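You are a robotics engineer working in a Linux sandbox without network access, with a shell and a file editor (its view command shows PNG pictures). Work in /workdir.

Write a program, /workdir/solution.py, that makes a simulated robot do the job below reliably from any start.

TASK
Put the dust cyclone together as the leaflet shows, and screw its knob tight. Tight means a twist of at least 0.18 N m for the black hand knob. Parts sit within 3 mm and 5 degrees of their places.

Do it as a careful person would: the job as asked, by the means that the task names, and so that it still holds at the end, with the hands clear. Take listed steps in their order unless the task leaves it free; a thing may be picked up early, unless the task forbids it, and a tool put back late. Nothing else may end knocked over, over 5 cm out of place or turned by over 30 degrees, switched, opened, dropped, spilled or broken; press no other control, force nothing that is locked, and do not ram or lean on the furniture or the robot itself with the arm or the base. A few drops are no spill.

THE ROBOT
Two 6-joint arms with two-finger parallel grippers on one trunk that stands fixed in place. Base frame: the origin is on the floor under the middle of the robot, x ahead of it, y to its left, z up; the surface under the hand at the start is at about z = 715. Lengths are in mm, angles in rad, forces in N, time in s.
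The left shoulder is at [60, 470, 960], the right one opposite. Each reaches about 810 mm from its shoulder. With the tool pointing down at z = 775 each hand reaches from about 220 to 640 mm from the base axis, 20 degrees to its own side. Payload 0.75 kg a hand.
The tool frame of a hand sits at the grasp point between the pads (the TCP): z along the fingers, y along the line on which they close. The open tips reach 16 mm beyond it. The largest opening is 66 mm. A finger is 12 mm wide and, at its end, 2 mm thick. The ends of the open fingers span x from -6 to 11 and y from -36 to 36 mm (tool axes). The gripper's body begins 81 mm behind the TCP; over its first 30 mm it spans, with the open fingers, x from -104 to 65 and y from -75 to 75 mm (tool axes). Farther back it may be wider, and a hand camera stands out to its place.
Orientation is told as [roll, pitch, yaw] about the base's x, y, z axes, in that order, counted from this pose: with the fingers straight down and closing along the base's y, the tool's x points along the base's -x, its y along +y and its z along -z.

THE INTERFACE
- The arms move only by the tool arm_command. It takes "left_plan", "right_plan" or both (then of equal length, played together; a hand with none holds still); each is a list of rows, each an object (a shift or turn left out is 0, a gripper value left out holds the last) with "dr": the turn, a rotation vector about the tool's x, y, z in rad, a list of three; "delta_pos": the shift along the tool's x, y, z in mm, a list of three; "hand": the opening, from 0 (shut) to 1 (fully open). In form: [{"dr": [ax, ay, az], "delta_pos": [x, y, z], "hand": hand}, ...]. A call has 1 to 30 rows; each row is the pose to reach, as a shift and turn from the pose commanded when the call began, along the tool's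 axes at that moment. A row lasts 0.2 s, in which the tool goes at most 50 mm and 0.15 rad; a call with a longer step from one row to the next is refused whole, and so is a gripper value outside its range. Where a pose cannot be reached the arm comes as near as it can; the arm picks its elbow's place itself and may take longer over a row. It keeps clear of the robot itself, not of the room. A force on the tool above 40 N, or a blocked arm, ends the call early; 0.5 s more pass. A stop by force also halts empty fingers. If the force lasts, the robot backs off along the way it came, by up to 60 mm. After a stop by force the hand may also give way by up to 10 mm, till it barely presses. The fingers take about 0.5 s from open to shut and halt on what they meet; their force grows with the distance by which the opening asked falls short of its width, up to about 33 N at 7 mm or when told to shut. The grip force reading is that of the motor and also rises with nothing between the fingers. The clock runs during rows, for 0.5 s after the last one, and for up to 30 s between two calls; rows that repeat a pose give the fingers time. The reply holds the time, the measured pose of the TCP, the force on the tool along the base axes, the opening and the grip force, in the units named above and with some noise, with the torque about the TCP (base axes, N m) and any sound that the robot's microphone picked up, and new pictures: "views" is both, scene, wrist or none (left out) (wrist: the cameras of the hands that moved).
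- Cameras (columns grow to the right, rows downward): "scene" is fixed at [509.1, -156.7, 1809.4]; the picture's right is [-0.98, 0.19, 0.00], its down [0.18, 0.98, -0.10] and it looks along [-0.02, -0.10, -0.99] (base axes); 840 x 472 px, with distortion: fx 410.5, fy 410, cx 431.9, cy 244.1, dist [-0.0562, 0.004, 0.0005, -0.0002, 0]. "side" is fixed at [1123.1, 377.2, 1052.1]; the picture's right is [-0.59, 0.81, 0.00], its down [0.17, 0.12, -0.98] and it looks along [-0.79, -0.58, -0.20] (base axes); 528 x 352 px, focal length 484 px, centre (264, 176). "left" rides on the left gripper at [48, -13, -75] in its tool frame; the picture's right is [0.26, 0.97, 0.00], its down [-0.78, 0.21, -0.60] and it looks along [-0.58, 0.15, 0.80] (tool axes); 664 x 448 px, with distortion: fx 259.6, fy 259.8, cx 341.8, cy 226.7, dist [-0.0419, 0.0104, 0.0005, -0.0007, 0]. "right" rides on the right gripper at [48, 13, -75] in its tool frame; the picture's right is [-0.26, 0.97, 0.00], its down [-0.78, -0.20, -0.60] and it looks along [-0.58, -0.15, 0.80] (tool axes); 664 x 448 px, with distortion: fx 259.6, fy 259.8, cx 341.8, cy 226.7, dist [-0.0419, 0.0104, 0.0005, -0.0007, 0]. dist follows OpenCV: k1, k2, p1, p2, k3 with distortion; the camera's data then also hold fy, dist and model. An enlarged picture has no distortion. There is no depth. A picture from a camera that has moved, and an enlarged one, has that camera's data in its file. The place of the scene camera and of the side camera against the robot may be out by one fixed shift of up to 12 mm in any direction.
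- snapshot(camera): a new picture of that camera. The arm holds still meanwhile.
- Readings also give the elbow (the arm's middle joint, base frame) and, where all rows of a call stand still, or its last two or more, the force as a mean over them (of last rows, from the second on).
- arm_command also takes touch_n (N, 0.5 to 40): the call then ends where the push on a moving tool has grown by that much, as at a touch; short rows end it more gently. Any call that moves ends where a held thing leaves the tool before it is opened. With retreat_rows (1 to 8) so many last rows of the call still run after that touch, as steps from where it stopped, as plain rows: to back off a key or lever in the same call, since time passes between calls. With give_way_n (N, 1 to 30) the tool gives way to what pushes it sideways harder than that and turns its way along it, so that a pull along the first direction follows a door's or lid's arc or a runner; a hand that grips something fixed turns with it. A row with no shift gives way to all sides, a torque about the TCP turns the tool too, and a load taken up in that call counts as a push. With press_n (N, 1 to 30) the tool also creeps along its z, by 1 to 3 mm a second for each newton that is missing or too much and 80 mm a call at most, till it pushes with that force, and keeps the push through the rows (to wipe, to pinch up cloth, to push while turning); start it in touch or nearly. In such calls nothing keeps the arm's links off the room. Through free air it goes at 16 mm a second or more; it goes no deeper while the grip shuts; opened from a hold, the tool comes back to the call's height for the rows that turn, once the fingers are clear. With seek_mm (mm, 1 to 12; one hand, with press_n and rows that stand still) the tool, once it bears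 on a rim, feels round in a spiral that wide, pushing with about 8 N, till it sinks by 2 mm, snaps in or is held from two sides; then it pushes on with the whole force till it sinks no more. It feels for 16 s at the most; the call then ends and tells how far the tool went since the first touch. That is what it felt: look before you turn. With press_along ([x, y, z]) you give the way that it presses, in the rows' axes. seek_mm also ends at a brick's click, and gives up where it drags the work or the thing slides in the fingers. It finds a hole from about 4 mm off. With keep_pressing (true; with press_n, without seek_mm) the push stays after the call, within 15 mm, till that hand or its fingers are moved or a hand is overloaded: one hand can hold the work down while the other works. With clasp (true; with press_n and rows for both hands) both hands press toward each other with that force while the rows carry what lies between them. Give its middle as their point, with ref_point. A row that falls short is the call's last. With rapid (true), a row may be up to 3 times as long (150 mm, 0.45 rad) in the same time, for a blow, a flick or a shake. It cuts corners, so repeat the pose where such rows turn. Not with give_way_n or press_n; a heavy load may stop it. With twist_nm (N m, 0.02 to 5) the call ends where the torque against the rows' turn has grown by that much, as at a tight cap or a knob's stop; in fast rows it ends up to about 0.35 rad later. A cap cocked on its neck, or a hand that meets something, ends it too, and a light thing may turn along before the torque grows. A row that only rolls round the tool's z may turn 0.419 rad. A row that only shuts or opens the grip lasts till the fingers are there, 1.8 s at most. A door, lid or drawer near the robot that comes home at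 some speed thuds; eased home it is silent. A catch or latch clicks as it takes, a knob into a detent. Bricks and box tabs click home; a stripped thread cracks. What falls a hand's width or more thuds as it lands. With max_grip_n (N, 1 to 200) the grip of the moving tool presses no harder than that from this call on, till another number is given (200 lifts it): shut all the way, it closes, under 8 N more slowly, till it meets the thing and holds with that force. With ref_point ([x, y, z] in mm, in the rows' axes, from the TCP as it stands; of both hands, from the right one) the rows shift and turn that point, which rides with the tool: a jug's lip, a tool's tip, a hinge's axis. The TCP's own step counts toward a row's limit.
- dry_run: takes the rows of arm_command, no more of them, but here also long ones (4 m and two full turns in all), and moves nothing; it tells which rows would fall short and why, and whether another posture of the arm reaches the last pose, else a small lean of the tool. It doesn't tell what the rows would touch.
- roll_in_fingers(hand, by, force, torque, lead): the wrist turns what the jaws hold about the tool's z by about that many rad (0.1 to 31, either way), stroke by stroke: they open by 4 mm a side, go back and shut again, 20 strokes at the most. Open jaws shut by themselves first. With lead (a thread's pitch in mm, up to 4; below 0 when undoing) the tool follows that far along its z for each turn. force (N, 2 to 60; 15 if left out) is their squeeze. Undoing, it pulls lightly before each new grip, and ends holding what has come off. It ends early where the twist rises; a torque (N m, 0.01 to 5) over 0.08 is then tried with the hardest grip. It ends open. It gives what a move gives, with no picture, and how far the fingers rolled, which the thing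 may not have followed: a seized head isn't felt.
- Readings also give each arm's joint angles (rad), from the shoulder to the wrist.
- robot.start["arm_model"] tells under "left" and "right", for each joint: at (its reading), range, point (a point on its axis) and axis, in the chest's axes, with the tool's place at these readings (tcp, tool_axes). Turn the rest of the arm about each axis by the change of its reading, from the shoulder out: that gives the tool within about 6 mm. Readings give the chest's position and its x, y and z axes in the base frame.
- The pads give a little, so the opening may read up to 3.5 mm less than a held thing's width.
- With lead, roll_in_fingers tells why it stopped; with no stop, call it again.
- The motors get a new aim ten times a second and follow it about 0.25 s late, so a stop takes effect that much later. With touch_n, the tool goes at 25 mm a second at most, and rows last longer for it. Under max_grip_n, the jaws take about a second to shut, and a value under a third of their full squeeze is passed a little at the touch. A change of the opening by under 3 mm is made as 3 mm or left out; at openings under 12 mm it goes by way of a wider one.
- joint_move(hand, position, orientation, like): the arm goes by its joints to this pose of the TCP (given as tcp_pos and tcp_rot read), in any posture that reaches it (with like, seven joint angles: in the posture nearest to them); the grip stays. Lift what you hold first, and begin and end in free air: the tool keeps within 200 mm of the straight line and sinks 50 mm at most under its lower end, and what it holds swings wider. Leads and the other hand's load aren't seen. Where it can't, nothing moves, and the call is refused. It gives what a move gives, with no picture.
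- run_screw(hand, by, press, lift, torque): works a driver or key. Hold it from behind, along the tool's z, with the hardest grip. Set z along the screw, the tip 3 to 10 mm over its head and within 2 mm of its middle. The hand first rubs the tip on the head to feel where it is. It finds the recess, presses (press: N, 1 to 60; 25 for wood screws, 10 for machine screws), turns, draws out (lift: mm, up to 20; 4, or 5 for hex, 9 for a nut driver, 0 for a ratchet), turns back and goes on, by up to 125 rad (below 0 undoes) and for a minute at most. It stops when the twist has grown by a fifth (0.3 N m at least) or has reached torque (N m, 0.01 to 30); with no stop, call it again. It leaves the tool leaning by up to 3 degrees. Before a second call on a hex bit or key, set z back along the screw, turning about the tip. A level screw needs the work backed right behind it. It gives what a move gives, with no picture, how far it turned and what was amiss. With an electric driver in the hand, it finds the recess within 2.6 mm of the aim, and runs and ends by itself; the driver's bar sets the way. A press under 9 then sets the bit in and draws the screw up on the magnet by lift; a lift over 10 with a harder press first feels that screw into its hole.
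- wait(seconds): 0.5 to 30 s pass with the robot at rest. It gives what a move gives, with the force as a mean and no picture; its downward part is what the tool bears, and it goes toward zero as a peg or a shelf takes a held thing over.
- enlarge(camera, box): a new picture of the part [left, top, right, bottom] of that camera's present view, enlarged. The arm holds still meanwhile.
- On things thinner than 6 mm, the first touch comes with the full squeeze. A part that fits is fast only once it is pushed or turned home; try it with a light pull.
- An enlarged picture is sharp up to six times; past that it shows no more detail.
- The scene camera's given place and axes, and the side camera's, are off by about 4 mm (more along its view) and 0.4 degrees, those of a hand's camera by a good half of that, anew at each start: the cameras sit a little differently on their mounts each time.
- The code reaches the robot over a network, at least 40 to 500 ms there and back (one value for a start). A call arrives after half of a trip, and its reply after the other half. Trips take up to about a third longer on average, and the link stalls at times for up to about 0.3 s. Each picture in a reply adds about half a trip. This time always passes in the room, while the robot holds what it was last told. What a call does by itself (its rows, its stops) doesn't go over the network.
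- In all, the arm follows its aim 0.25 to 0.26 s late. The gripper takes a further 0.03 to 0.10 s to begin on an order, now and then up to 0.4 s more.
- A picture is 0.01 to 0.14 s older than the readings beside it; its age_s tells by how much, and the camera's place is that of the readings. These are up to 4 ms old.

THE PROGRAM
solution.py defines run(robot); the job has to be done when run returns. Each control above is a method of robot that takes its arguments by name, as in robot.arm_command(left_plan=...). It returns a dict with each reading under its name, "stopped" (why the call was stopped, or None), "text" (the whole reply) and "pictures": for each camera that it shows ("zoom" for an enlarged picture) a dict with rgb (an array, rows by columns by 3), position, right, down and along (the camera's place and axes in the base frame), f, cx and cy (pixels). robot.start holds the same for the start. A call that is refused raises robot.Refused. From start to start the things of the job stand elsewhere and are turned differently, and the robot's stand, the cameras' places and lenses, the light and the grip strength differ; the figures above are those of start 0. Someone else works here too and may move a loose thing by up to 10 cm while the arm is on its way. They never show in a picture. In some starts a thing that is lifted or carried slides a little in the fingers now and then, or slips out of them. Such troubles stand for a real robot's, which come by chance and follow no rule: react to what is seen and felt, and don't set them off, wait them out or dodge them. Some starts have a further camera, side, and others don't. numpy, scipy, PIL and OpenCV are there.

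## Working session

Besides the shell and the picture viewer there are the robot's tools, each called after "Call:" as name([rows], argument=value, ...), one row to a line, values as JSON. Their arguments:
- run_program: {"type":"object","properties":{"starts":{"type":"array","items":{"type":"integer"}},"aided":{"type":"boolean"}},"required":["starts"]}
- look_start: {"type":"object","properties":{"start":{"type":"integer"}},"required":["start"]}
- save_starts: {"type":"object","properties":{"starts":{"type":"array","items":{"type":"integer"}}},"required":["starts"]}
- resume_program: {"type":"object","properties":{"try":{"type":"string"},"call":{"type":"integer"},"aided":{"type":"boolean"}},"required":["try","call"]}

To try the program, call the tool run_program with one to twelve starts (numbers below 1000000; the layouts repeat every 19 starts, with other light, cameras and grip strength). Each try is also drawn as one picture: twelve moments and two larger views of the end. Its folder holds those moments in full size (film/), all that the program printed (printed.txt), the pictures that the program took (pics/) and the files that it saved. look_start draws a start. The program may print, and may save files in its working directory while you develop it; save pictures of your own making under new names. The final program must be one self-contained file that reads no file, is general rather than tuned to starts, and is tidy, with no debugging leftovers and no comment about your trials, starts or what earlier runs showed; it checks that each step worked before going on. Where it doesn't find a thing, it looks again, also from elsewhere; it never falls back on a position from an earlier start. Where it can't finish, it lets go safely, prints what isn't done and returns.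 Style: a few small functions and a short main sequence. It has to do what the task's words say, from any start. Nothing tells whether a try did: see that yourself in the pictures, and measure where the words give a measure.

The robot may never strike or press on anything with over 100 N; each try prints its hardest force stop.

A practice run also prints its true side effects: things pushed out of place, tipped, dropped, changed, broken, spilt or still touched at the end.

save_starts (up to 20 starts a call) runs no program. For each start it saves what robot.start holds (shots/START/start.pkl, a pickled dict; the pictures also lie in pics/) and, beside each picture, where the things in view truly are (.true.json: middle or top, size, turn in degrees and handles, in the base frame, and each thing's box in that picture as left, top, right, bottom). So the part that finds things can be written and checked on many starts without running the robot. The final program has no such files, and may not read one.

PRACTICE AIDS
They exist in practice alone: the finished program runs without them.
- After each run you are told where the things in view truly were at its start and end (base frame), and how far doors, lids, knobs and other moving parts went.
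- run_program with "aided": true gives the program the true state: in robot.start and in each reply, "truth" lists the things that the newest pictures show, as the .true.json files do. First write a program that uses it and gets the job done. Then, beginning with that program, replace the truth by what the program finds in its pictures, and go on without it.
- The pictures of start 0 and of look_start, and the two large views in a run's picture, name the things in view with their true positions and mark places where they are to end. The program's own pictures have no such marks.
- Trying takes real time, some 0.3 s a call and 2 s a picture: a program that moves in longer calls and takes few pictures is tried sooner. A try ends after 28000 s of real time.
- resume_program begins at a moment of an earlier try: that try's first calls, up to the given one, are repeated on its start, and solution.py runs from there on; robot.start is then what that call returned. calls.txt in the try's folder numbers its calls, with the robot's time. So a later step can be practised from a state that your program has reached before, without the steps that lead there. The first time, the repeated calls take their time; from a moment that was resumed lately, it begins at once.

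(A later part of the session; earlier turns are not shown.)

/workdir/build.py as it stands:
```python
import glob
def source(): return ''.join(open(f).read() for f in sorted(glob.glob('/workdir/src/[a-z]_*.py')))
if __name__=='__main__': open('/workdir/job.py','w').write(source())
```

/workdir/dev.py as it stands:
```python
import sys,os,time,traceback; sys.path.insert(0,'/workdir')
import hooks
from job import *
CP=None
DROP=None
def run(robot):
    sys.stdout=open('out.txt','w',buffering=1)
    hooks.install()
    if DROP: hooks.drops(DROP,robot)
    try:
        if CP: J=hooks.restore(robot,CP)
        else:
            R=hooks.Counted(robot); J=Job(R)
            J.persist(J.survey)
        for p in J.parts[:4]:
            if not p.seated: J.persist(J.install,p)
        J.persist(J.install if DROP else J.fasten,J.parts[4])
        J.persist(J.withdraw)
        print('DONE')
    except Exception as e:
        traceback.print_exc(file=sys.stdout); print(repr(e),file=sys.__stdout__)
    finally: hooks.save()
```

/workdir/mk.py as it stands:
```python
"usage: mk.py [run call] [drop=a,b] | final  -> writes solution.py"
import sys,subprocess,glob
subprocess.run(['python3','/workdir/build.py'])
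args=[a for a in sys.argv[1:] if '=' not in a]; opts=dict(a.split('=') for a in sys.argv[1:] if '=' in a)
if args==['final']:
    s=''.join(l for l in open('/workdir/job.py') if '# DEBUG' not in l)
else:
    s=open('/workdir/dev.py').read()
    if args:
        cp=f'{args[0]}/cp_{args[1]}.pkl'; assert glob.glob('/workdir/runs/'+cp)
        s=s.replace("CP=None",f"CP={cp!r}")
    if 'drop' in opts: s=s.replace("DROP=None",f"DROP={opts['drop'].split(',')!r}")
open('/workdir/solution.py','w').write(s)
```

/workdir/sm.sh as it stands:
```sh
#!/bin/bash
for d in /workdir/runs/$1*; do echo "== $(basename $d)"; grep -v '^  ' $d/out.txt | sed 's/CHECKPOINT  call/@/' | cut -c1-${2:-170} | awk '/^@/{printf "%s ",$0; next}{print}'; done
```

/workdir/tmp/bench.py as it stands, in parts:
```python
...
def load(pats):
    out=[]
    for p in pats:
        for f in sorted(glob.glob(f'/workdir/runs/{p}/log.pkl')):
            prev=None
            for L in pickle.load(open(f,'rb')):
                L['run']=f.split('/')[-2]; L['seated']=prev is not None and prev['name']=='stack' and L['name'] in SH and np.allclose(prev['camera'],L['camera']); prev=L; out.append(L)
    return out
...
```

Call:
run_program(starts=[6,9,3,4], aided=true)

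```text
start 6: the program ran to its end; ended at 808 s after 650 calls; force stops 0; side effects: none; picture: runs/038_start6/film.png
truly, at the start (base frame, mm): orange cone middle [385.0, 285.0, 749.0], turned -94.0 degrees; pleated filter middle [528.0, 179.0, 753.0], turned 6.0 degrees; mesh sleeve middle [482.0, -78.0, 753.0], turned 110.0 degrees; clear dome middle [465.0, -175.0, 774.0], turned -90.0 degrees; black hand knob middle [347.0, 131.0, 737.0], turned 8.0 degrees; cyclone foot middle [454.0, 30.0, 797.0], turned -90.0 degrees; grey job board middle [435.0, 30.0, 729.0], turned -90.0 degrees; black hand vacuum plug middle [645.0, 0.0, 734.0], turned -25.0 degrees
truly, at the end (base frame, mm): orange cone middle [467.0, 29.0, 760.0], turned -24.0 degrees; pleated filter middle [473.0, 31.0, 808.0], turned -22.0 degrees; mesh sleeve middle [473.0, 31.0, 808.0], turned -157.0 degrees; clear dome middle [474.0, 33.0, 813.0], turned 6.0 degrees; black hand knob middle [480.0, 34.0, 870.0], turned -30.0 degrees; cyclone leaflet middle [426.0, -469.0, 848.0], turned -89.0 degrees; hand vacuum cord middle [626.0, -275.0, 721.0]
truly, parts that move: dust cup release button slides from 0 (shut) to 3 (open) mm: -0 at the start, -0 to -0 on the way, -0 at the end; hand vacuum switch turns from -11 (shut) to 11 (open) degrees: -11 at the start, -11 to -11 on the way, -11 at the end

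start 9: the program ran to its end; ended at 948 s after 755 calls; force stops 0; side effects: none; picture: runs/038_start9/film.png
truly, at the start (base frame, mm): orange cone middle [493.0, 276.0, 737.0], turned 127.0 degrees; pleated filter middle [409.0, 101.0, 753.0], turned -160.0 degrees; mesh sleeve middle [369.0, -189.0, 753.0], turned -115.0 degrees; clear dome middle [490.0, -147.0, 774.0], turned 12.0 degrees; black hand knob middle [536.0, 223.0, 737.0], turned 8.0 degrees; cyclone foot middle [454.0, -20.0, 797.0], turned -90.0 degrees; grey job board middle [435.0, -20.0, 729.0], turned -90.0 degrees; black hand vacuum plug middle [645.0, -50.0, 734.0], turned -25.0 degrees; hand vacuum cord middle [626.0, -325.0, 721.0]; cyclone leaflet middle [436.0, -537.0, 848.0], turned -93.0 degrees
truly, at the end (base frame, mm): orange cone middle [472.0, -19.0, 755.0], turned 76.0 degrees; pleated filter middle [472.0, -19.0, 803.0], turned -95.0 degrees; mesh sleeve middle [472.0, -19.0, 803.0], turned -30.0 degrees; clear dome middle [471.0, -19.0, 808.0], turned 65.0 degrees; black hand knob middle [471.0, -19.0, 866.0], turned -146.0 degrees; cyclone leaflet middle [436.0, -537.0, 848.0], turned -93.0 degrees; hand vacuum cord middle [626.0, -325.0, 721.0]

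start 3: the program ran to its end; ended at 720 s after 547 calls; force stops 0; side effects: none; picture: runs/038_start3/film.png
truly, at the start (base frame, mm): orange cone middle [406.0, 91.0, 749.0], turned -7.0 degrees; pleated filter middle [329.0, 164.0, 753.0], turned 50.0 degrees; mesh sleeve middle [267.0, -281.0, 753.0], turned 131.0 degrees; clear dome middle [383.0, -288.0, 774.0], turned 28.0 degrees; black hand knob middle [405.0, -184.0, 737.0], turned -109.0 degrees; cyclone foot middle [354.0, -70.0, 797.0], turned -90.0 degrees; grey job board middle [335.0, -70.0, 729.0], turned -90.0 degrees; hand vacuum switch middle [711.0, -400.0, 864.0], turned to -11.0 degrees (shut -11.0, open 11.0); cyclone leaflet middle [338.0, -596.0, 848.0], turned -89.0 degrees; hand vacuum cord middle [526.0, -375.0, 721.0]; silver hand vacuum middle [634.0, -393.0, 797.0], turned 85.0 degrees; dust cup release button middle [712.0, -374.0, 826.0], slid to -0.0 (shut 0.0, open 3.0); yellow desk fan middle [698.0, -602.0, 862.0], turned 89.0 degrees; fan rotor middle [714.0, -602.0, 870.0], turned to -0.0 degrees (shut 0.0, open 360.0); black hand vacuum plug middle [545.0, -100.0, 734.0], turned -25.0 degrees; grit crumb middle [627.0, 25.0, 718.0], turned 71.0 degrees
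truly, at the end (base frame, mm): orange cone middle [374.0, -71.0, 755.0], turned -35.0 degrees; pleated filter middle [374.0, -71.0, 803.0], turned 125.0 degrees; mesh sleeve middle [374.0, -71.0, 803.0], turned -154.0 degrees; clear dome middle [373.0, -71.0, 808.0], turned -57.0 degrees; black hand knob middle [373.0, -72.0, 866.0], turned -90.0 degrees; cyclone leaflet middle [338.0, -596.0, 848.0], turned -89.0 degrees; hand vacuum cord middle [526.0, -375.0, 721.0]; hand vacuum switch middle [711.0, -400.0, 864.0], turned to -11.0 degrees (shut -11.0, open 11.0); silver hand vacuum middle [634.0, -393.0, 797.0], turned 85.0 degrees; dust cup release button middle [712.0, -374.0, 826.0], slid to -0.0 (shut 0.0, open 3.0); yellow desk fan middle [698.0, -602.0, 862.0], turned 89.0 degrees; fan rotor middle [714.0, -602.0, 870.0], turned to -0.0 degrees (shut 0.0, open 360.0); cyclone foot middle [354.0, -71.0, 797.0], turned -90.0 degrees
truly, parts that move: hand vacuum switch turns from -11 (shut) to 11 (open) degrees: -11 at the start, -11 to -11 on the way, -11 at the end; dust cup release button slides from 0 (shut) to 3 (open) mm: -0 at the start, -0 to -0 on the way, -0 at the end; fan rotor turns from 0 (shut) to 360 (open) degrees: -0 at the start, -0 to -0 on the way, -0 at the end

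start 4: the program ran to its end; ended at 662 s after 501 calls; force stops 0; side effects: none; picture: runs/038_start4/film.png
truly, at the start (base frame, mm): orange cone middle [320.0, 13.0, 749.0], turned 103.0 degrees; pleated filter middle [477.0, 121.0, 753.0], turned -40.0 degrees; mesh sleeve middle [333.0, -217.0, 753.0], turned 71.0 degrees; clear dome middle [368.0, -337.0, 774.0], turned -174.0 degrees; black hand knob middle [437.0, 24.0, 737.0], turned -105.0 degrees; cyclone foot middle [404.0, -120.0, 797.0], turned -90.0 degrees; grey job board middle [385.0, -120.0, 729.0], turned -90.0 degrees; grit crumb by the sockets middle [636.0, 44.0, 717.0], turned 55.0 degrees; black hand vacuum plug middle [595.0, -150.0, 734.0], turned -25.0 degrees; hand vacuum cord middle [576.0, -425.0, 721.0]; steel parts dish middle [700.0, 125.0, 723.0], turned 94.0 degrees
truly, at the end (base frame, mm): orange cone middle [423.0, -120.0, 755.0], turned 83.0 degrees; pleated filter middle [422.0, -120.0, 803.0], turned -141.0 degrees; mesh sleeve middle [422.0, -120.0, 803.0], turned 88.0 degrees; clear dome middle [422.0, -120.0, 808.0], turned -109.0 degrees; black hand knob middle [423.0, -119.0, 866.0], turned -86.0 degrees; cyclone leaflet middle [396.0, -638.0, 848.0], turned -91.0 degrees; hand vacuum cord middle [576.0, -425.0, 721.0]; cyclone foot middle [403.0, -120.0, 797.0], turned -89.0 degrees; grey job board middle [385.0, -120.0, 729.0], turned -90.0 degrees; silver hand vacuum middle [684.0, -443.0, 797.0], turned 85.0 degrees
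truly, parts that move: dust cup release button slides from 0 (shut) to 3 (open) mm: -0 at the start, -0 to -0 on the way, -0 at the end; hand vacuum switch turns from -11 (shut) to 11 (open) degrees: -11 at the start, -11 to -11 on the way, -11 at the end
```

```bash
cd /workdir; for s in 6 9 3 4; do echo "== $s"; awk '/^stroke 0.4|^stroke -/{printf "\n%s\n    ",substr($0,1,90)} /^  Y/{ if (NF==3 && $2!="start" && $2!="open") printf "%s ",$3; else {k="";d="";f=""; for(i=3;i<=NF;i++){if($i=="knob")k=$(i+1); if($i=="dome")d=$(i+1); if($i=="foot")f=$(i+1)}; printf "[%s k%s d%s f%s] ",($2=="start"||$2=="open")?$2:$3,k,d,f}} /^knob at|^slipped|^UNDO|^Trying/{printf "\n%s",$0}' runs/038_start$s/out.txt | sed 's/\/0//g' | cut -c1-1100; echo; done
```

```text
== 6

knob at [  0.3  -0.5 134.4] 0.0
stroke 0.4 [  1.4  -6.7 127.9] 0.5 lean 6.4 in tool [-1.2 -0.2 22.2] 0.07
    [start k175 d-8 f-95] 0.11 0.11 0.1 0.14 0.1 0.14 0.14 0.14 0.09 0.16 [0.17 k149/2 d-8/1 f-94/1] 0.13 0.12 0.1 [0.17 k139/2 d-7/2 f-93/2] 0.15 0.11 0.15 0.14 0.16 0.14 [open k126 d-6 f-93] 
stroke 0.4 [  1.7  -3.7 127.5] 0.3 lean 6.4 in tool [ 0.1  0.3 19.6] 0.05
    [start k126 d-5 f-92] 0.13 0.13 0.05 [0.17 k117/1 d-5/1 f-92/1] 0.09 0.16 0.11 0.15 [0.17 k106/1 d-5/1 f-92/1] [0.19 k104/1 d-5/1 f-92/1] 0.14 0.13 0.12 [0.17 k95/2 d-5/2 f-91/2] 0.13 [0.17 k90/2 d-5/2 f-91/2] 0.11 [0.16 k86/3 d-4/3 f-91/3] 0.12 0.11 [0.2 k79/3 d-4/3 f-91/3] [open k80 d-3 f-90] 
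stroke 0.4 [  1.3  -0.5 127.3] 0.5 lean 5.6 in tool [ 1.1 -0.  20.9] 0.09
    [start k80 d-2 f-90] 0.1 0.15 0.08 0.14 0.05 0.16 0.12 [0.16 k63/1 d-2/1 f-90/1] 0.1 0.11 0.14 0.13 0.13 0.15 0.13 [0.18 k44/1 d-2/1 f-90/1] [0.2 k42/1 d-2/1 f-90/1] 0.09 0.12 [0.17 k35/1 d-2/1 f-90/1] [0.17 k33/1 d-2/1 f-90/1] [open k33 d-2 f-90] 
stroke 0.4 [  1.1   0.3 127.4] 0.7 lean 5.5 in tool [-0.3  1.7 19. ] 0.08
    [start k33 d-2 f-90] 0.1 0.11 0.09 [0.17 k25/1 d-2/1 f-89/1] 0.16 0.14 0.11 0.13 0.1 0.14 0.11 0.14 0.13 0.14 0.15 0.11 0.12 0.16 0.12 [0.17 k-12/3 d-1/3 f-88/3] [0.16 k-14/3 d-1/3 f-88/3] [open k-14 d1 f-87] 
stroke 0.4 [  0.5   2.4 127.3] 0.8 lean 5.6 in tool [ 0.8  1.9 17.4] 0.04
    [start k-14/1 d2/1 f-87/1] 0.09 0.11 0.12 0.13 0.15 0.11 0.13 0.11 0.06 0.09 0.11 0.11 0.11 0.16 [0.18 k-46/2 d3/2 f-85/2] [0.18 k-48/2 d3/2 f-86/2] [0.2 k-50/2 d3/2 f-86/2] [0.17 k-52/2 d1/2 f-87/2] [0.21 k-55/2 d0/2 f-89/2] 0.07 [0.25 k-58/3 d-4/3 f-92/3] [open k-58/4 d-3/4 f-92/4] 
stroke 0.4 [ -3.3  -3.6 132.9] 3.5 lean 5.8 in tool [ 1.1 -2.2 18.1] 0.07
    [start k-58/4 d-3/4 f-92/4] [0.21 k-60/4 d-5/4 f-94/4] [0.26 k-63/4 d-7/4 f-96/4] [0.26 k-65/4 d-7/4 f-96/4] [0.28 k-67/4 d-7/4 f-96/4] [0.28 k-69/5 d-7/5 f-96/5] [0.33 k-71/5 d-7/5 f-96/5] [0.34 k-73/5 d-8/5 f-96/5] [0.38 k-75/5 d-8/5 f-97/5] [open k-74 d-6 f-95] 
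knob at [ -0.4  -0.5 127.2] 0.0
UNDO
stroke -0.3 [ -0.6  -1.5 127. ] 0.4 lean 7.4 in tool [ 1.5 -2.2 17.8] -0.06
    [start k-74 d-6 f-95] [-0.08 k-74 d-6 f-95] [-0.26 k-72 d-5 f-94] [-0.1 k-70/1 d-3/1 f-92/1] [-0.17 k-69/1 d-2/1 f-91/1] [-0.1 k-68/1 d-1/1 f-90/1] [-0.21 k-67/2 d0/2 f-89/2] [-0.16 k-66/3 d0/3 f-88/3] [-0.23 k-66/3 d1/3 f-88/3] [-0.22 k-65/3 d1/3 f-87/3] [-0.13 k-64/3 d2/3 f-87/3] [-0.34 k-62/3 d3/3 f-86/3] [-0.35 k-61/3 d3/3 f-86/3] [-0.3 k-59/3 d3/3 f-86/3] [-0.2 k-58/4 d3/4 f-86/4] [-0.27 k-56/4 d4/4 f-85/4] [-0.14 k-54/5 d4/5 f-85/5] [-0.17 k-53/5 d5/5 f-84/5] [-0.17 k-51/5 d6/5 f-83/5] [-0.13 k-49/6 d6/6 f-83/6] [-0.15 k-48/6 d7/6 f-82/6] [-0.21 k-46/6 d8/6 f-81/6] [-0.16 k-44/6 d7/6 f-82/6] [-0.19 k-43/6 d7/6 f-82/6] [-0.13 k-41/7 d7/7 f-82/7] [-0.09 k-39/7 d7/7 f-82/7] [-0.17 k-37/8 d8/8 f-81/8] [-0.11 k-36/7 d7/7 f-82/7] [-0.1 k-34/7 d7/7 f-82/7] [-0.21 k-32/7 d6/7 f-83/7] [-0.15 k-31/7 d6/7 f-83/7] 

== 9

knob at [  0.7   0.2 134.1] 0.0
stroke 0.4 [  1.4  -5.3 128.1] 0.4 lean 6.7 in tool [ 1.9 -0.4 17.5] 0.08
    [start k177 d58 f-95] 0.14 0.15 [0.16 k171/1 d58/1 f-95/1] 0.12 0.14 0.13 0.11 0.13 0.13 [0.18 k154/1 d58/1 f-95/1] 0.13 0.12 0.11 0.13 0.11 0.13 0.1 0.09 0.11 [0.16 k131/3 d62/3 f-91/3] 0.03 [open k129 d62 f-91] 
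stroke 0.4 [ -6.6  -1.  128.1] 0.5 lean 6.0 in tool [-0.4  1.4 21.6] 0.07
    [start k130 d62 f-91] 0.1 [0.16 k127 d61/1 f-92/1] 0.15 0.13 0.14 0.14 0.11 0.16 0.13 0.14 [0.16 k107/1 d62/1 f-91/1] 0.11 0.09 0.13 0.14 0.11 0.1 [0.16 k92/2 d61/2 f-92/2] 0.14 0.15 0.12 [open k86 d61 f-91] 
stroke 0.4 [ -9.7  -1.8 127.7] 0.6 lean 6.1 in tool [ 3.   1.3 21.5] 0.09
    [start k85 d61 f-91] 0.14 0.11 [0.17 k79 d61 f-91] 0.12 0.12 0.14 0.14 0.14 0.15 0.16 0.12 [0.21 k58 d61 f-91] [0.17 k56 d61 f-91] 0.14 [0.16 k51 d61 f-91] [0.17 k49 d61 f-91] [0.17 k47 d61 f-91] 0.15 0.13 [0.2 k40 d61 f-91] [0.18 k37 d61 f-91] [open k37 d61 f-91] 
stroke 0.4 [ -9.8  -1.8 127.8] 0.5 lean 5.4 in tool [ 0.8  0.1 20.6] 0.08
    [start k37/1 d63/1 f-91/1] 0.14 0.11 0.15 0.15 0.12 0.1 0.14 0.11 0.14 [0.16 k15/1 d63/1 f-90/1] 0.14 0.13 0.13 0.11 0.14 [0.19 k1/1 d63/1 f-90/1] 0.08 0.16 [0.17 k-6/2 d63/2 f-90/2] 0.13 0.13 [open k-9 d68 f-86] 
stroke 0.4 [ -9.2   3.3 127.3] 0.5 lean 6.6 in tool [ 0.5  0.8 20.3] 0.11
    [start k-9 d68 f-86] 0.15 0.13 0.09 0.13 [0.18 k-19 d68 f-86] 0.13 0.15 0.15 [0.17 k-27 d68 f-86] 0.14 0.15 0.11 [0.19 k-36 d68 f-85] 0.14 0.11 0.12 0.16 [0.17 k-47 d68 f-85] [0.21 k-49 d68 f-85] 0.13 0.14 [open k-54 d68 f-85] 
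stroke 0.4 [ -9.    3.7 127.3] 0.3 lean 6.9 in tool [ 1.3  1.  17.1] 0.08
    [start k-56/1 d70/1 f-86/1] 0.09 0.11 0.12 0.15 0.09 0.09 0.13 0.15 0.12 [0.18 k-78/2 d66/2 f-89/2] [0.18 k-80/2 d66/2 f-89/2] 0.15 0.07 [0.16 k-87/2 d66/1 f-90/1] [0.16 k-90/2 d66/2 f-90/2] 0.13 0.14 [0.17 k-97/2 d66/2 f-89/2] 0.09 [0.17 k-102/2 d66/2 f-90/2] [0.17 k-104/1 d65/1 f-91/1] [open k-104 d66 f-90] 
stroke 0.4 [ -9.6   0.  127.1] 0.5 lean 5.9 in tool [ 1.4  2.1 21.1] 0.07
    [start k-104 d66 f-90] 0.13 0.14 0.1 0.15 0.15 [0.16 k-115 d65 f-91] 0.15 0.12 0.1 0.12 0.14 0.11 [0.18 k-128 d66 f-90] 0.14 0.13 [0.16 k-135 d65 f-91] 0.13 0.12 0.14 0.13 [0.17 k-145/1 d64/1 f-91/1] [open k-145 d65 f-91] 
stroke 0.4 [ -9.9  -0.8 127. ] 0.6 lean 5.5 in tool [ 0.7  1.8 19.6] 0.09
    [start k-145 d65 f-91] 0.16 0.09 0.14 0.13 0.13 0.13 0.12 0.14 [0.17 k-165/1 d64/1 f-91/1] 0.16 0.14 0.15 [0.22 k-174/1 d64/1 f-91/1] [0.24 k-176/1 d64/1 f-92/1] [0.26 k-178/1 d64/1 f-92/1] [0.24 k179/1 d64/1 f-92/1] [0.27 k177/1 d64/1 f-92/1] [0.32 k175/1 d63/1 f-92/1] [0.32 k173/1 d63/1 f-92/1] [0.35 k171/2 d63/2 f-92/2] [0.42 k169/2 d63/2 f-92/2] [open k170 d63 f-92] 
knob at [  0.6  -0.2 127. ] 0.0
UNDO
stroke -0.3 [  0.4  -0.2 127.1] 0.6 lean 5.8 in tool [ 1.1 -1.8 21.5] -0.06
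    [start k170/1 d63/1 f-92/1] [-0.12 k170 d64 f-91] [-0.12 k171 d65 f-90] [-0.16 k172 d66 f-90] [-0.17 k173 d66 f-89] [-0.18 k174 d67 f-88] [-0.19 k175 d68 f-87] [-0.27 k176 d69 f-87] [-0.28 k177/1 d69/1 f-86/1] [-0.24 k179/1 d69/1 f-86/1] [-0.26 k180/1 d70/1 f-86/1] [-0.28 k-179/1 d70/1 f-86/1] [-0.29 k-177/1 d70/1 f-86/1] [-0.29 k-175/1 d70/1 f-86/1] [-0.25 k-174/1 d70/1 f-86/1] [-0.23 k-172/1 d70/1 f-86/1] [-0.18 k-170/1 d70/1 f-86/1] [-0.19 k-168/1 d70/1 f-86/1] [-0.23 k-167 d70 f-86] [-0.16 k-165 d68 f-87] [-0.13 k-163 d68 f-88] [-0.14 k-162 d66 f-89] [-0.16 k-160 d66 f-89] [-0.12 k-158/1 d66/1 f-89/1] [-0.13 k-156/1 d66/1 f-90/1] [-0.16 k-155/1 d66/1 f-90/1] [-0.13 k-153/1 d66/1 f-89/1] [-0.12 k-151/1 d66/1 f-89/1] [-0.14 k-149/1 d66/1 f-89/1] [-0.15 k-148/1 d66/1 f-89/1] [-0.17 k-146/1 d66/1 f-89/1] 

== 3

Trying again: the cone is no longer where it was.
knob at [ -0.1  -0.2 134.3] 0.0
stroke 0.4 [  0.5  -6.7 127.7] 0.9 lean 0.5 in tool [ 2.7  0.2 21.1] 0.02
    [start k63 d-61 f-95] 0.08 0.12 0.07 0.11 0.07 0.14 0.12 0.11 0.1 0.07 0.08 0.1 0.07 0.07 0.09 0.08 0.1 0.1 0.07 0.11 0.07 [open k15 d-60 f-95] 
stroke 0.4 [  0.   -6.8 127.7] 0.8 lean 0.1 in tool [-0.1  0.9 20.7] 0.07
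    [start k15 d-60 f-94] 0.09 0.1 0.07 0.09 0.11 0.1 0.1 0.07 0.09 0.09 0.11 0.07 0.09 0.09 0.11 0.12 0.11 0.1 0.11 0.11 0.1 [open k-32 d-61 f-95] 
stroke 0.4 [  0.1  -6.8 127.3] 0.9 lean 0.1 in tool [-0.4  0.9 20.9] 0.05
    [start k-33 d-61 f-95] 0.09 0.13 0.12 0.07 0.07 0.07 0.1 0.12 0.08 0.1 0.05 0.09 0.08 0.14 0.04 0.09 0.12 0.11 0.09 0.09 0.11 [open k-80 d-61 f-95] 
stroke 0.4 [ -0.7  -6.8 127.2] 1.0 lean 0.2 in tool [ 1.   1.  21.6] 0.05
    [start k-80 d-61 f-95] 0.07 0.1 0.09 0.08 0.06 0.08 0.1 0.07 0.08 0.08 0.07 0.07 0.07 0.09 0.11 0.09 0.12 0.11 [0.19 k-123 d-61 f-95] [0.17 k-126 d-61 f-95] [0.21 k-128 d-61 f-95] [open k-127 d-60 f-95] 
stroke 0.4 [ -0.1  -6.5 127.2] 0.8 lean 0.1 in tool [-0.1  1.2 21.6] 0.04
    [start k-127 d-60 f-95] [0.23 k-129 d-61 f-95] [0.29 k-131 d-61 f-95] [0.27 k-133 d-61 f-95] [0.31 k-135 d-61 f-96] [0.31 k-137/1 d-61/1 f-96/1] [0.35 k-139/1 d-61/1 f-96/1] [0.35 k-141/1 d-61/1 f-96/1] [open k-140 d-61 f-95] 
knob at [ -0.4   0.4 127. ] 0.0
UNDO
stroke -0.3 [  0.1   0.5 127.2] 0.2 lean 0.1 in tool [-0.8  0.5 20.2] -0.09
    [start k-140 d-61 f-95] [-0.1 k-140 d-61 f-95] [-0.28 k-139 d-60 f-94] [-0.26 k-137/1 d-58/1 f-93/1] [-0.26 k-135/1 d-58/1 f-93/1] [-0.32 k-134/1 d-58/1 f-92/1] [-0.24 k-132/1 d-57/1 f-91/1] [-0.25 k-130/1 d-57/1 f-91/1] [-0.27 k-128/1 d-57/1 f-91/1] [-0.2 k-126/1 d-56/1 f-91/1] [-0.23 k-125/1 d-56/1 f-91/1] [-0.22 k-123/1 d-56/1 f-91/1] [-0.17 k-121/1 d-56/1 f-91/1] [-0.18 k-120/1 d-56/1 f-91/1] [-0.18 k-118/1 d-56/1 f-91/1] [-0.2 k-116/1 d-56/1 f-91/1] [-0.12 k-114/1 d-56/1 f-90/1] [-0.09 k-112/1 d-56/1 f-90/1] [-0.11 k-110/1 d-56/1 f-90/1] [-0.11 k-109/1 d-56/1 f-90/1] [-0.13 k-107/1 d-56/1 f-90/1] [-0.1 k-105/1 d-56/1 f-90/1] [-0.1 k-104/1 d-56/1 f-90/1] [-0.1 k-102/1 d-56/1 f-90/1] [-0.11 k-100/1 d-56/1 f-90/1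] [-0.09 k-98/1 d-56/1 f-90/1] [-0.12 k-97/1 d-56/1 f-90/1] [-0.07 k-95/1 d-56/1 f-90/1] [-0.14 k-93/1 d-56/1 f-90/1] [-0.1 k-92/1 d-56/1 f-90/1] [-0.1 k-90/1 d-56/1 f-90/1] 

== 4

Trying again: the sleeve is no longer where it was.
knob at [ -0.1   0.9 134.4] 0.0
stroke 0.4 [  3.5  -5.  127.5] 1.3 lean 0.2 in tool [ 0.5 -0.6 17.9] 0.13
    [start k-4 d-115 f-95] 0.12 0.09 0.13 [0.16 k-12/1 d-115/1 f-95/1] [0.19 k-15/1 d-115/1 f-95/1] 0.14 0.14 0.11 0.13 [0.16 k-26/1 d-115/1 f-95/1] 0.12 0.16 0.04 0.14 0.11 0.11 0.13 0.13 0.12 0.15 0.13 [open k-52 d-115 f-95] 
stroke 0.4 [  2.2  -4.9 126.9] 0.9 lean 0.0 in tool [ 2.1  0.5 19.8] 0.07
    [start k-52 d-115 f-95] 0.15 0.11 [0.16 k-58 d-115 f-95] 0.13 0.13 0.13 0.11 0.13 0.14 0.14 0.14 0.09 [0.16 k-81 d-115 f-95] [0.21 k-83 d-115 f-95] 0.14 0.12 0.11 [0.18 k-92 d-115 f-94] 0.12 0.14 0.15 [open k-99 d-115 f-94] 
stroke 0.4 [  2.6  -4.1 127. ] 0.8 lean 0.1 in tool [ 1.4 -0.2 19.1] 0.1
    [start k-100 d-115 f-94] 0.1 0.15 0.12 0.15 0.15 0.15 [0.29 k-114 d-115 f-95] [0.21 k-116 d-115 f-95] [0.23 k-119 d-115 f-95] [0.23 k-121 d-115 f-95] [0.3 k-123 d-115 f-95] [0.3 k-126 d-115 f-95] [0.34 k-128 d-116 f-95] [0.44 k-130 d-116 f-95] [open k-130 d-115 f-95] 
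knob at [ -0.2   0.6 126.8] 0.5
UNDO
stroke -0.3 [ -0.2   1.  127.1] 0.5 lean 0.1 in tool [-1.7 -0.1 19.7] -0.07
    [start k-130 d-115 f-95] [-0.11 k-130 d-115 f-95] [-0.19 k-128 d-114 f-94] [-0.23 k-127 d-113 f-93] [-0.23 k-126 d-112 f-91] [-0.21 k-125 d-111 f-91] [-0.2 k-125 d-111 f-90] [-0.21 k-124 d-110 f-90] [-0.26 k-123 d-109 f-89] [-0.32 k-122 d-109 f-89] [-0.3 k-120 d-109 f-89] [-0.3 k-118 d-109 f-89] [-0.23 k-117 d-109 f-88] [-0.3 k-115 d-109 f-88] [-0.25 k-114/1 d-109/1 f-89/1] [-0.17 k-112/1 d-109/1 f-88/1] [-0.25 k-110/1 d-109/1 f-88/1] [-0.18 k-108/1 d-109/1 f-88/1] [-0.21 k-107/1 d-109/1 f-88/1] [-0.17 k-105/1 d-109/1 f-88/1] [-0.19 k-103/1 d-109/1 f-89/1] [-0.14 k-101/1 d-109/1 f-89/1] [-0.11 k-100/1 d-109/1 f-89/1] [-0.13 k-98/1 d-109/1 f-89/1] [-0.16 k-96/1 d-109/1 f-89/1] [-0.14 k-95/1 d-109/1 f-89/1] [-0.15 k-93/1 d-109/1 f-89/1] [-0.13 k-91 d-109 f-89] [-0.15 k-90 d-109 f-89] [-0.11 k-88 d-109 f-89] [-0.12 k-86 d-109 f-89] 
```

View /workdir/start0/pics/000_scene.png

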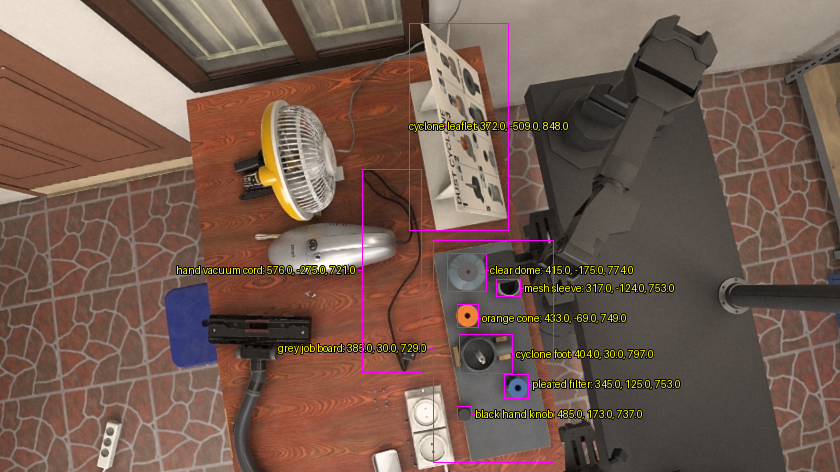

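```bash
cd /workdir; python3 -c "
import json
d=json.load(open('shots/0/pics/000_scene.true.json'))
print({k:(v if k!='things' else [t['name'] for t in v]) for k,v in d.items()})"; ls shots/0/pics start0/pics; grep -h '^knob at' runs/03[247]*/out.txt | awk 'NR%2==0{print $NF}' | sort -n | tr '\n' ' '
```

```text
{'time_s': 0.0, 'things': ['orange cone', 'pleated filter', 'mesh sleeve', 'clear dome', 'black hand knob', 'cyclone foot', 'grey job board', 'cyclone leaflet', 'hand vacuum cord']}
shots/0/pics:
000_left.json
000_left.png
000_left.true.json
000_right.json
000_right.png
000_right.true.json
000_scene.json
000_scene.png
000_scene.true.json
000_side.json
000_side.png
000_side.true.json

start0/pics:
000_left.json
000_left.png
000_right.json
000_right.png
000_scene.json
000_scene.png
000_side.json
000_side.png
0.0 0.0 0.0 0.0 0.0 0.0 0.0 0.0 0.0 0.0 0.0 0.0 0.0 0.0 0.0 0.0 0.0 0.0 0.0 0.0 0.0 0.0 0.0 0.0 0.0 0.0 0.0 0.0 
```

```bash
cd /workdir; python3 mk.py
```

```text
(no output)
```

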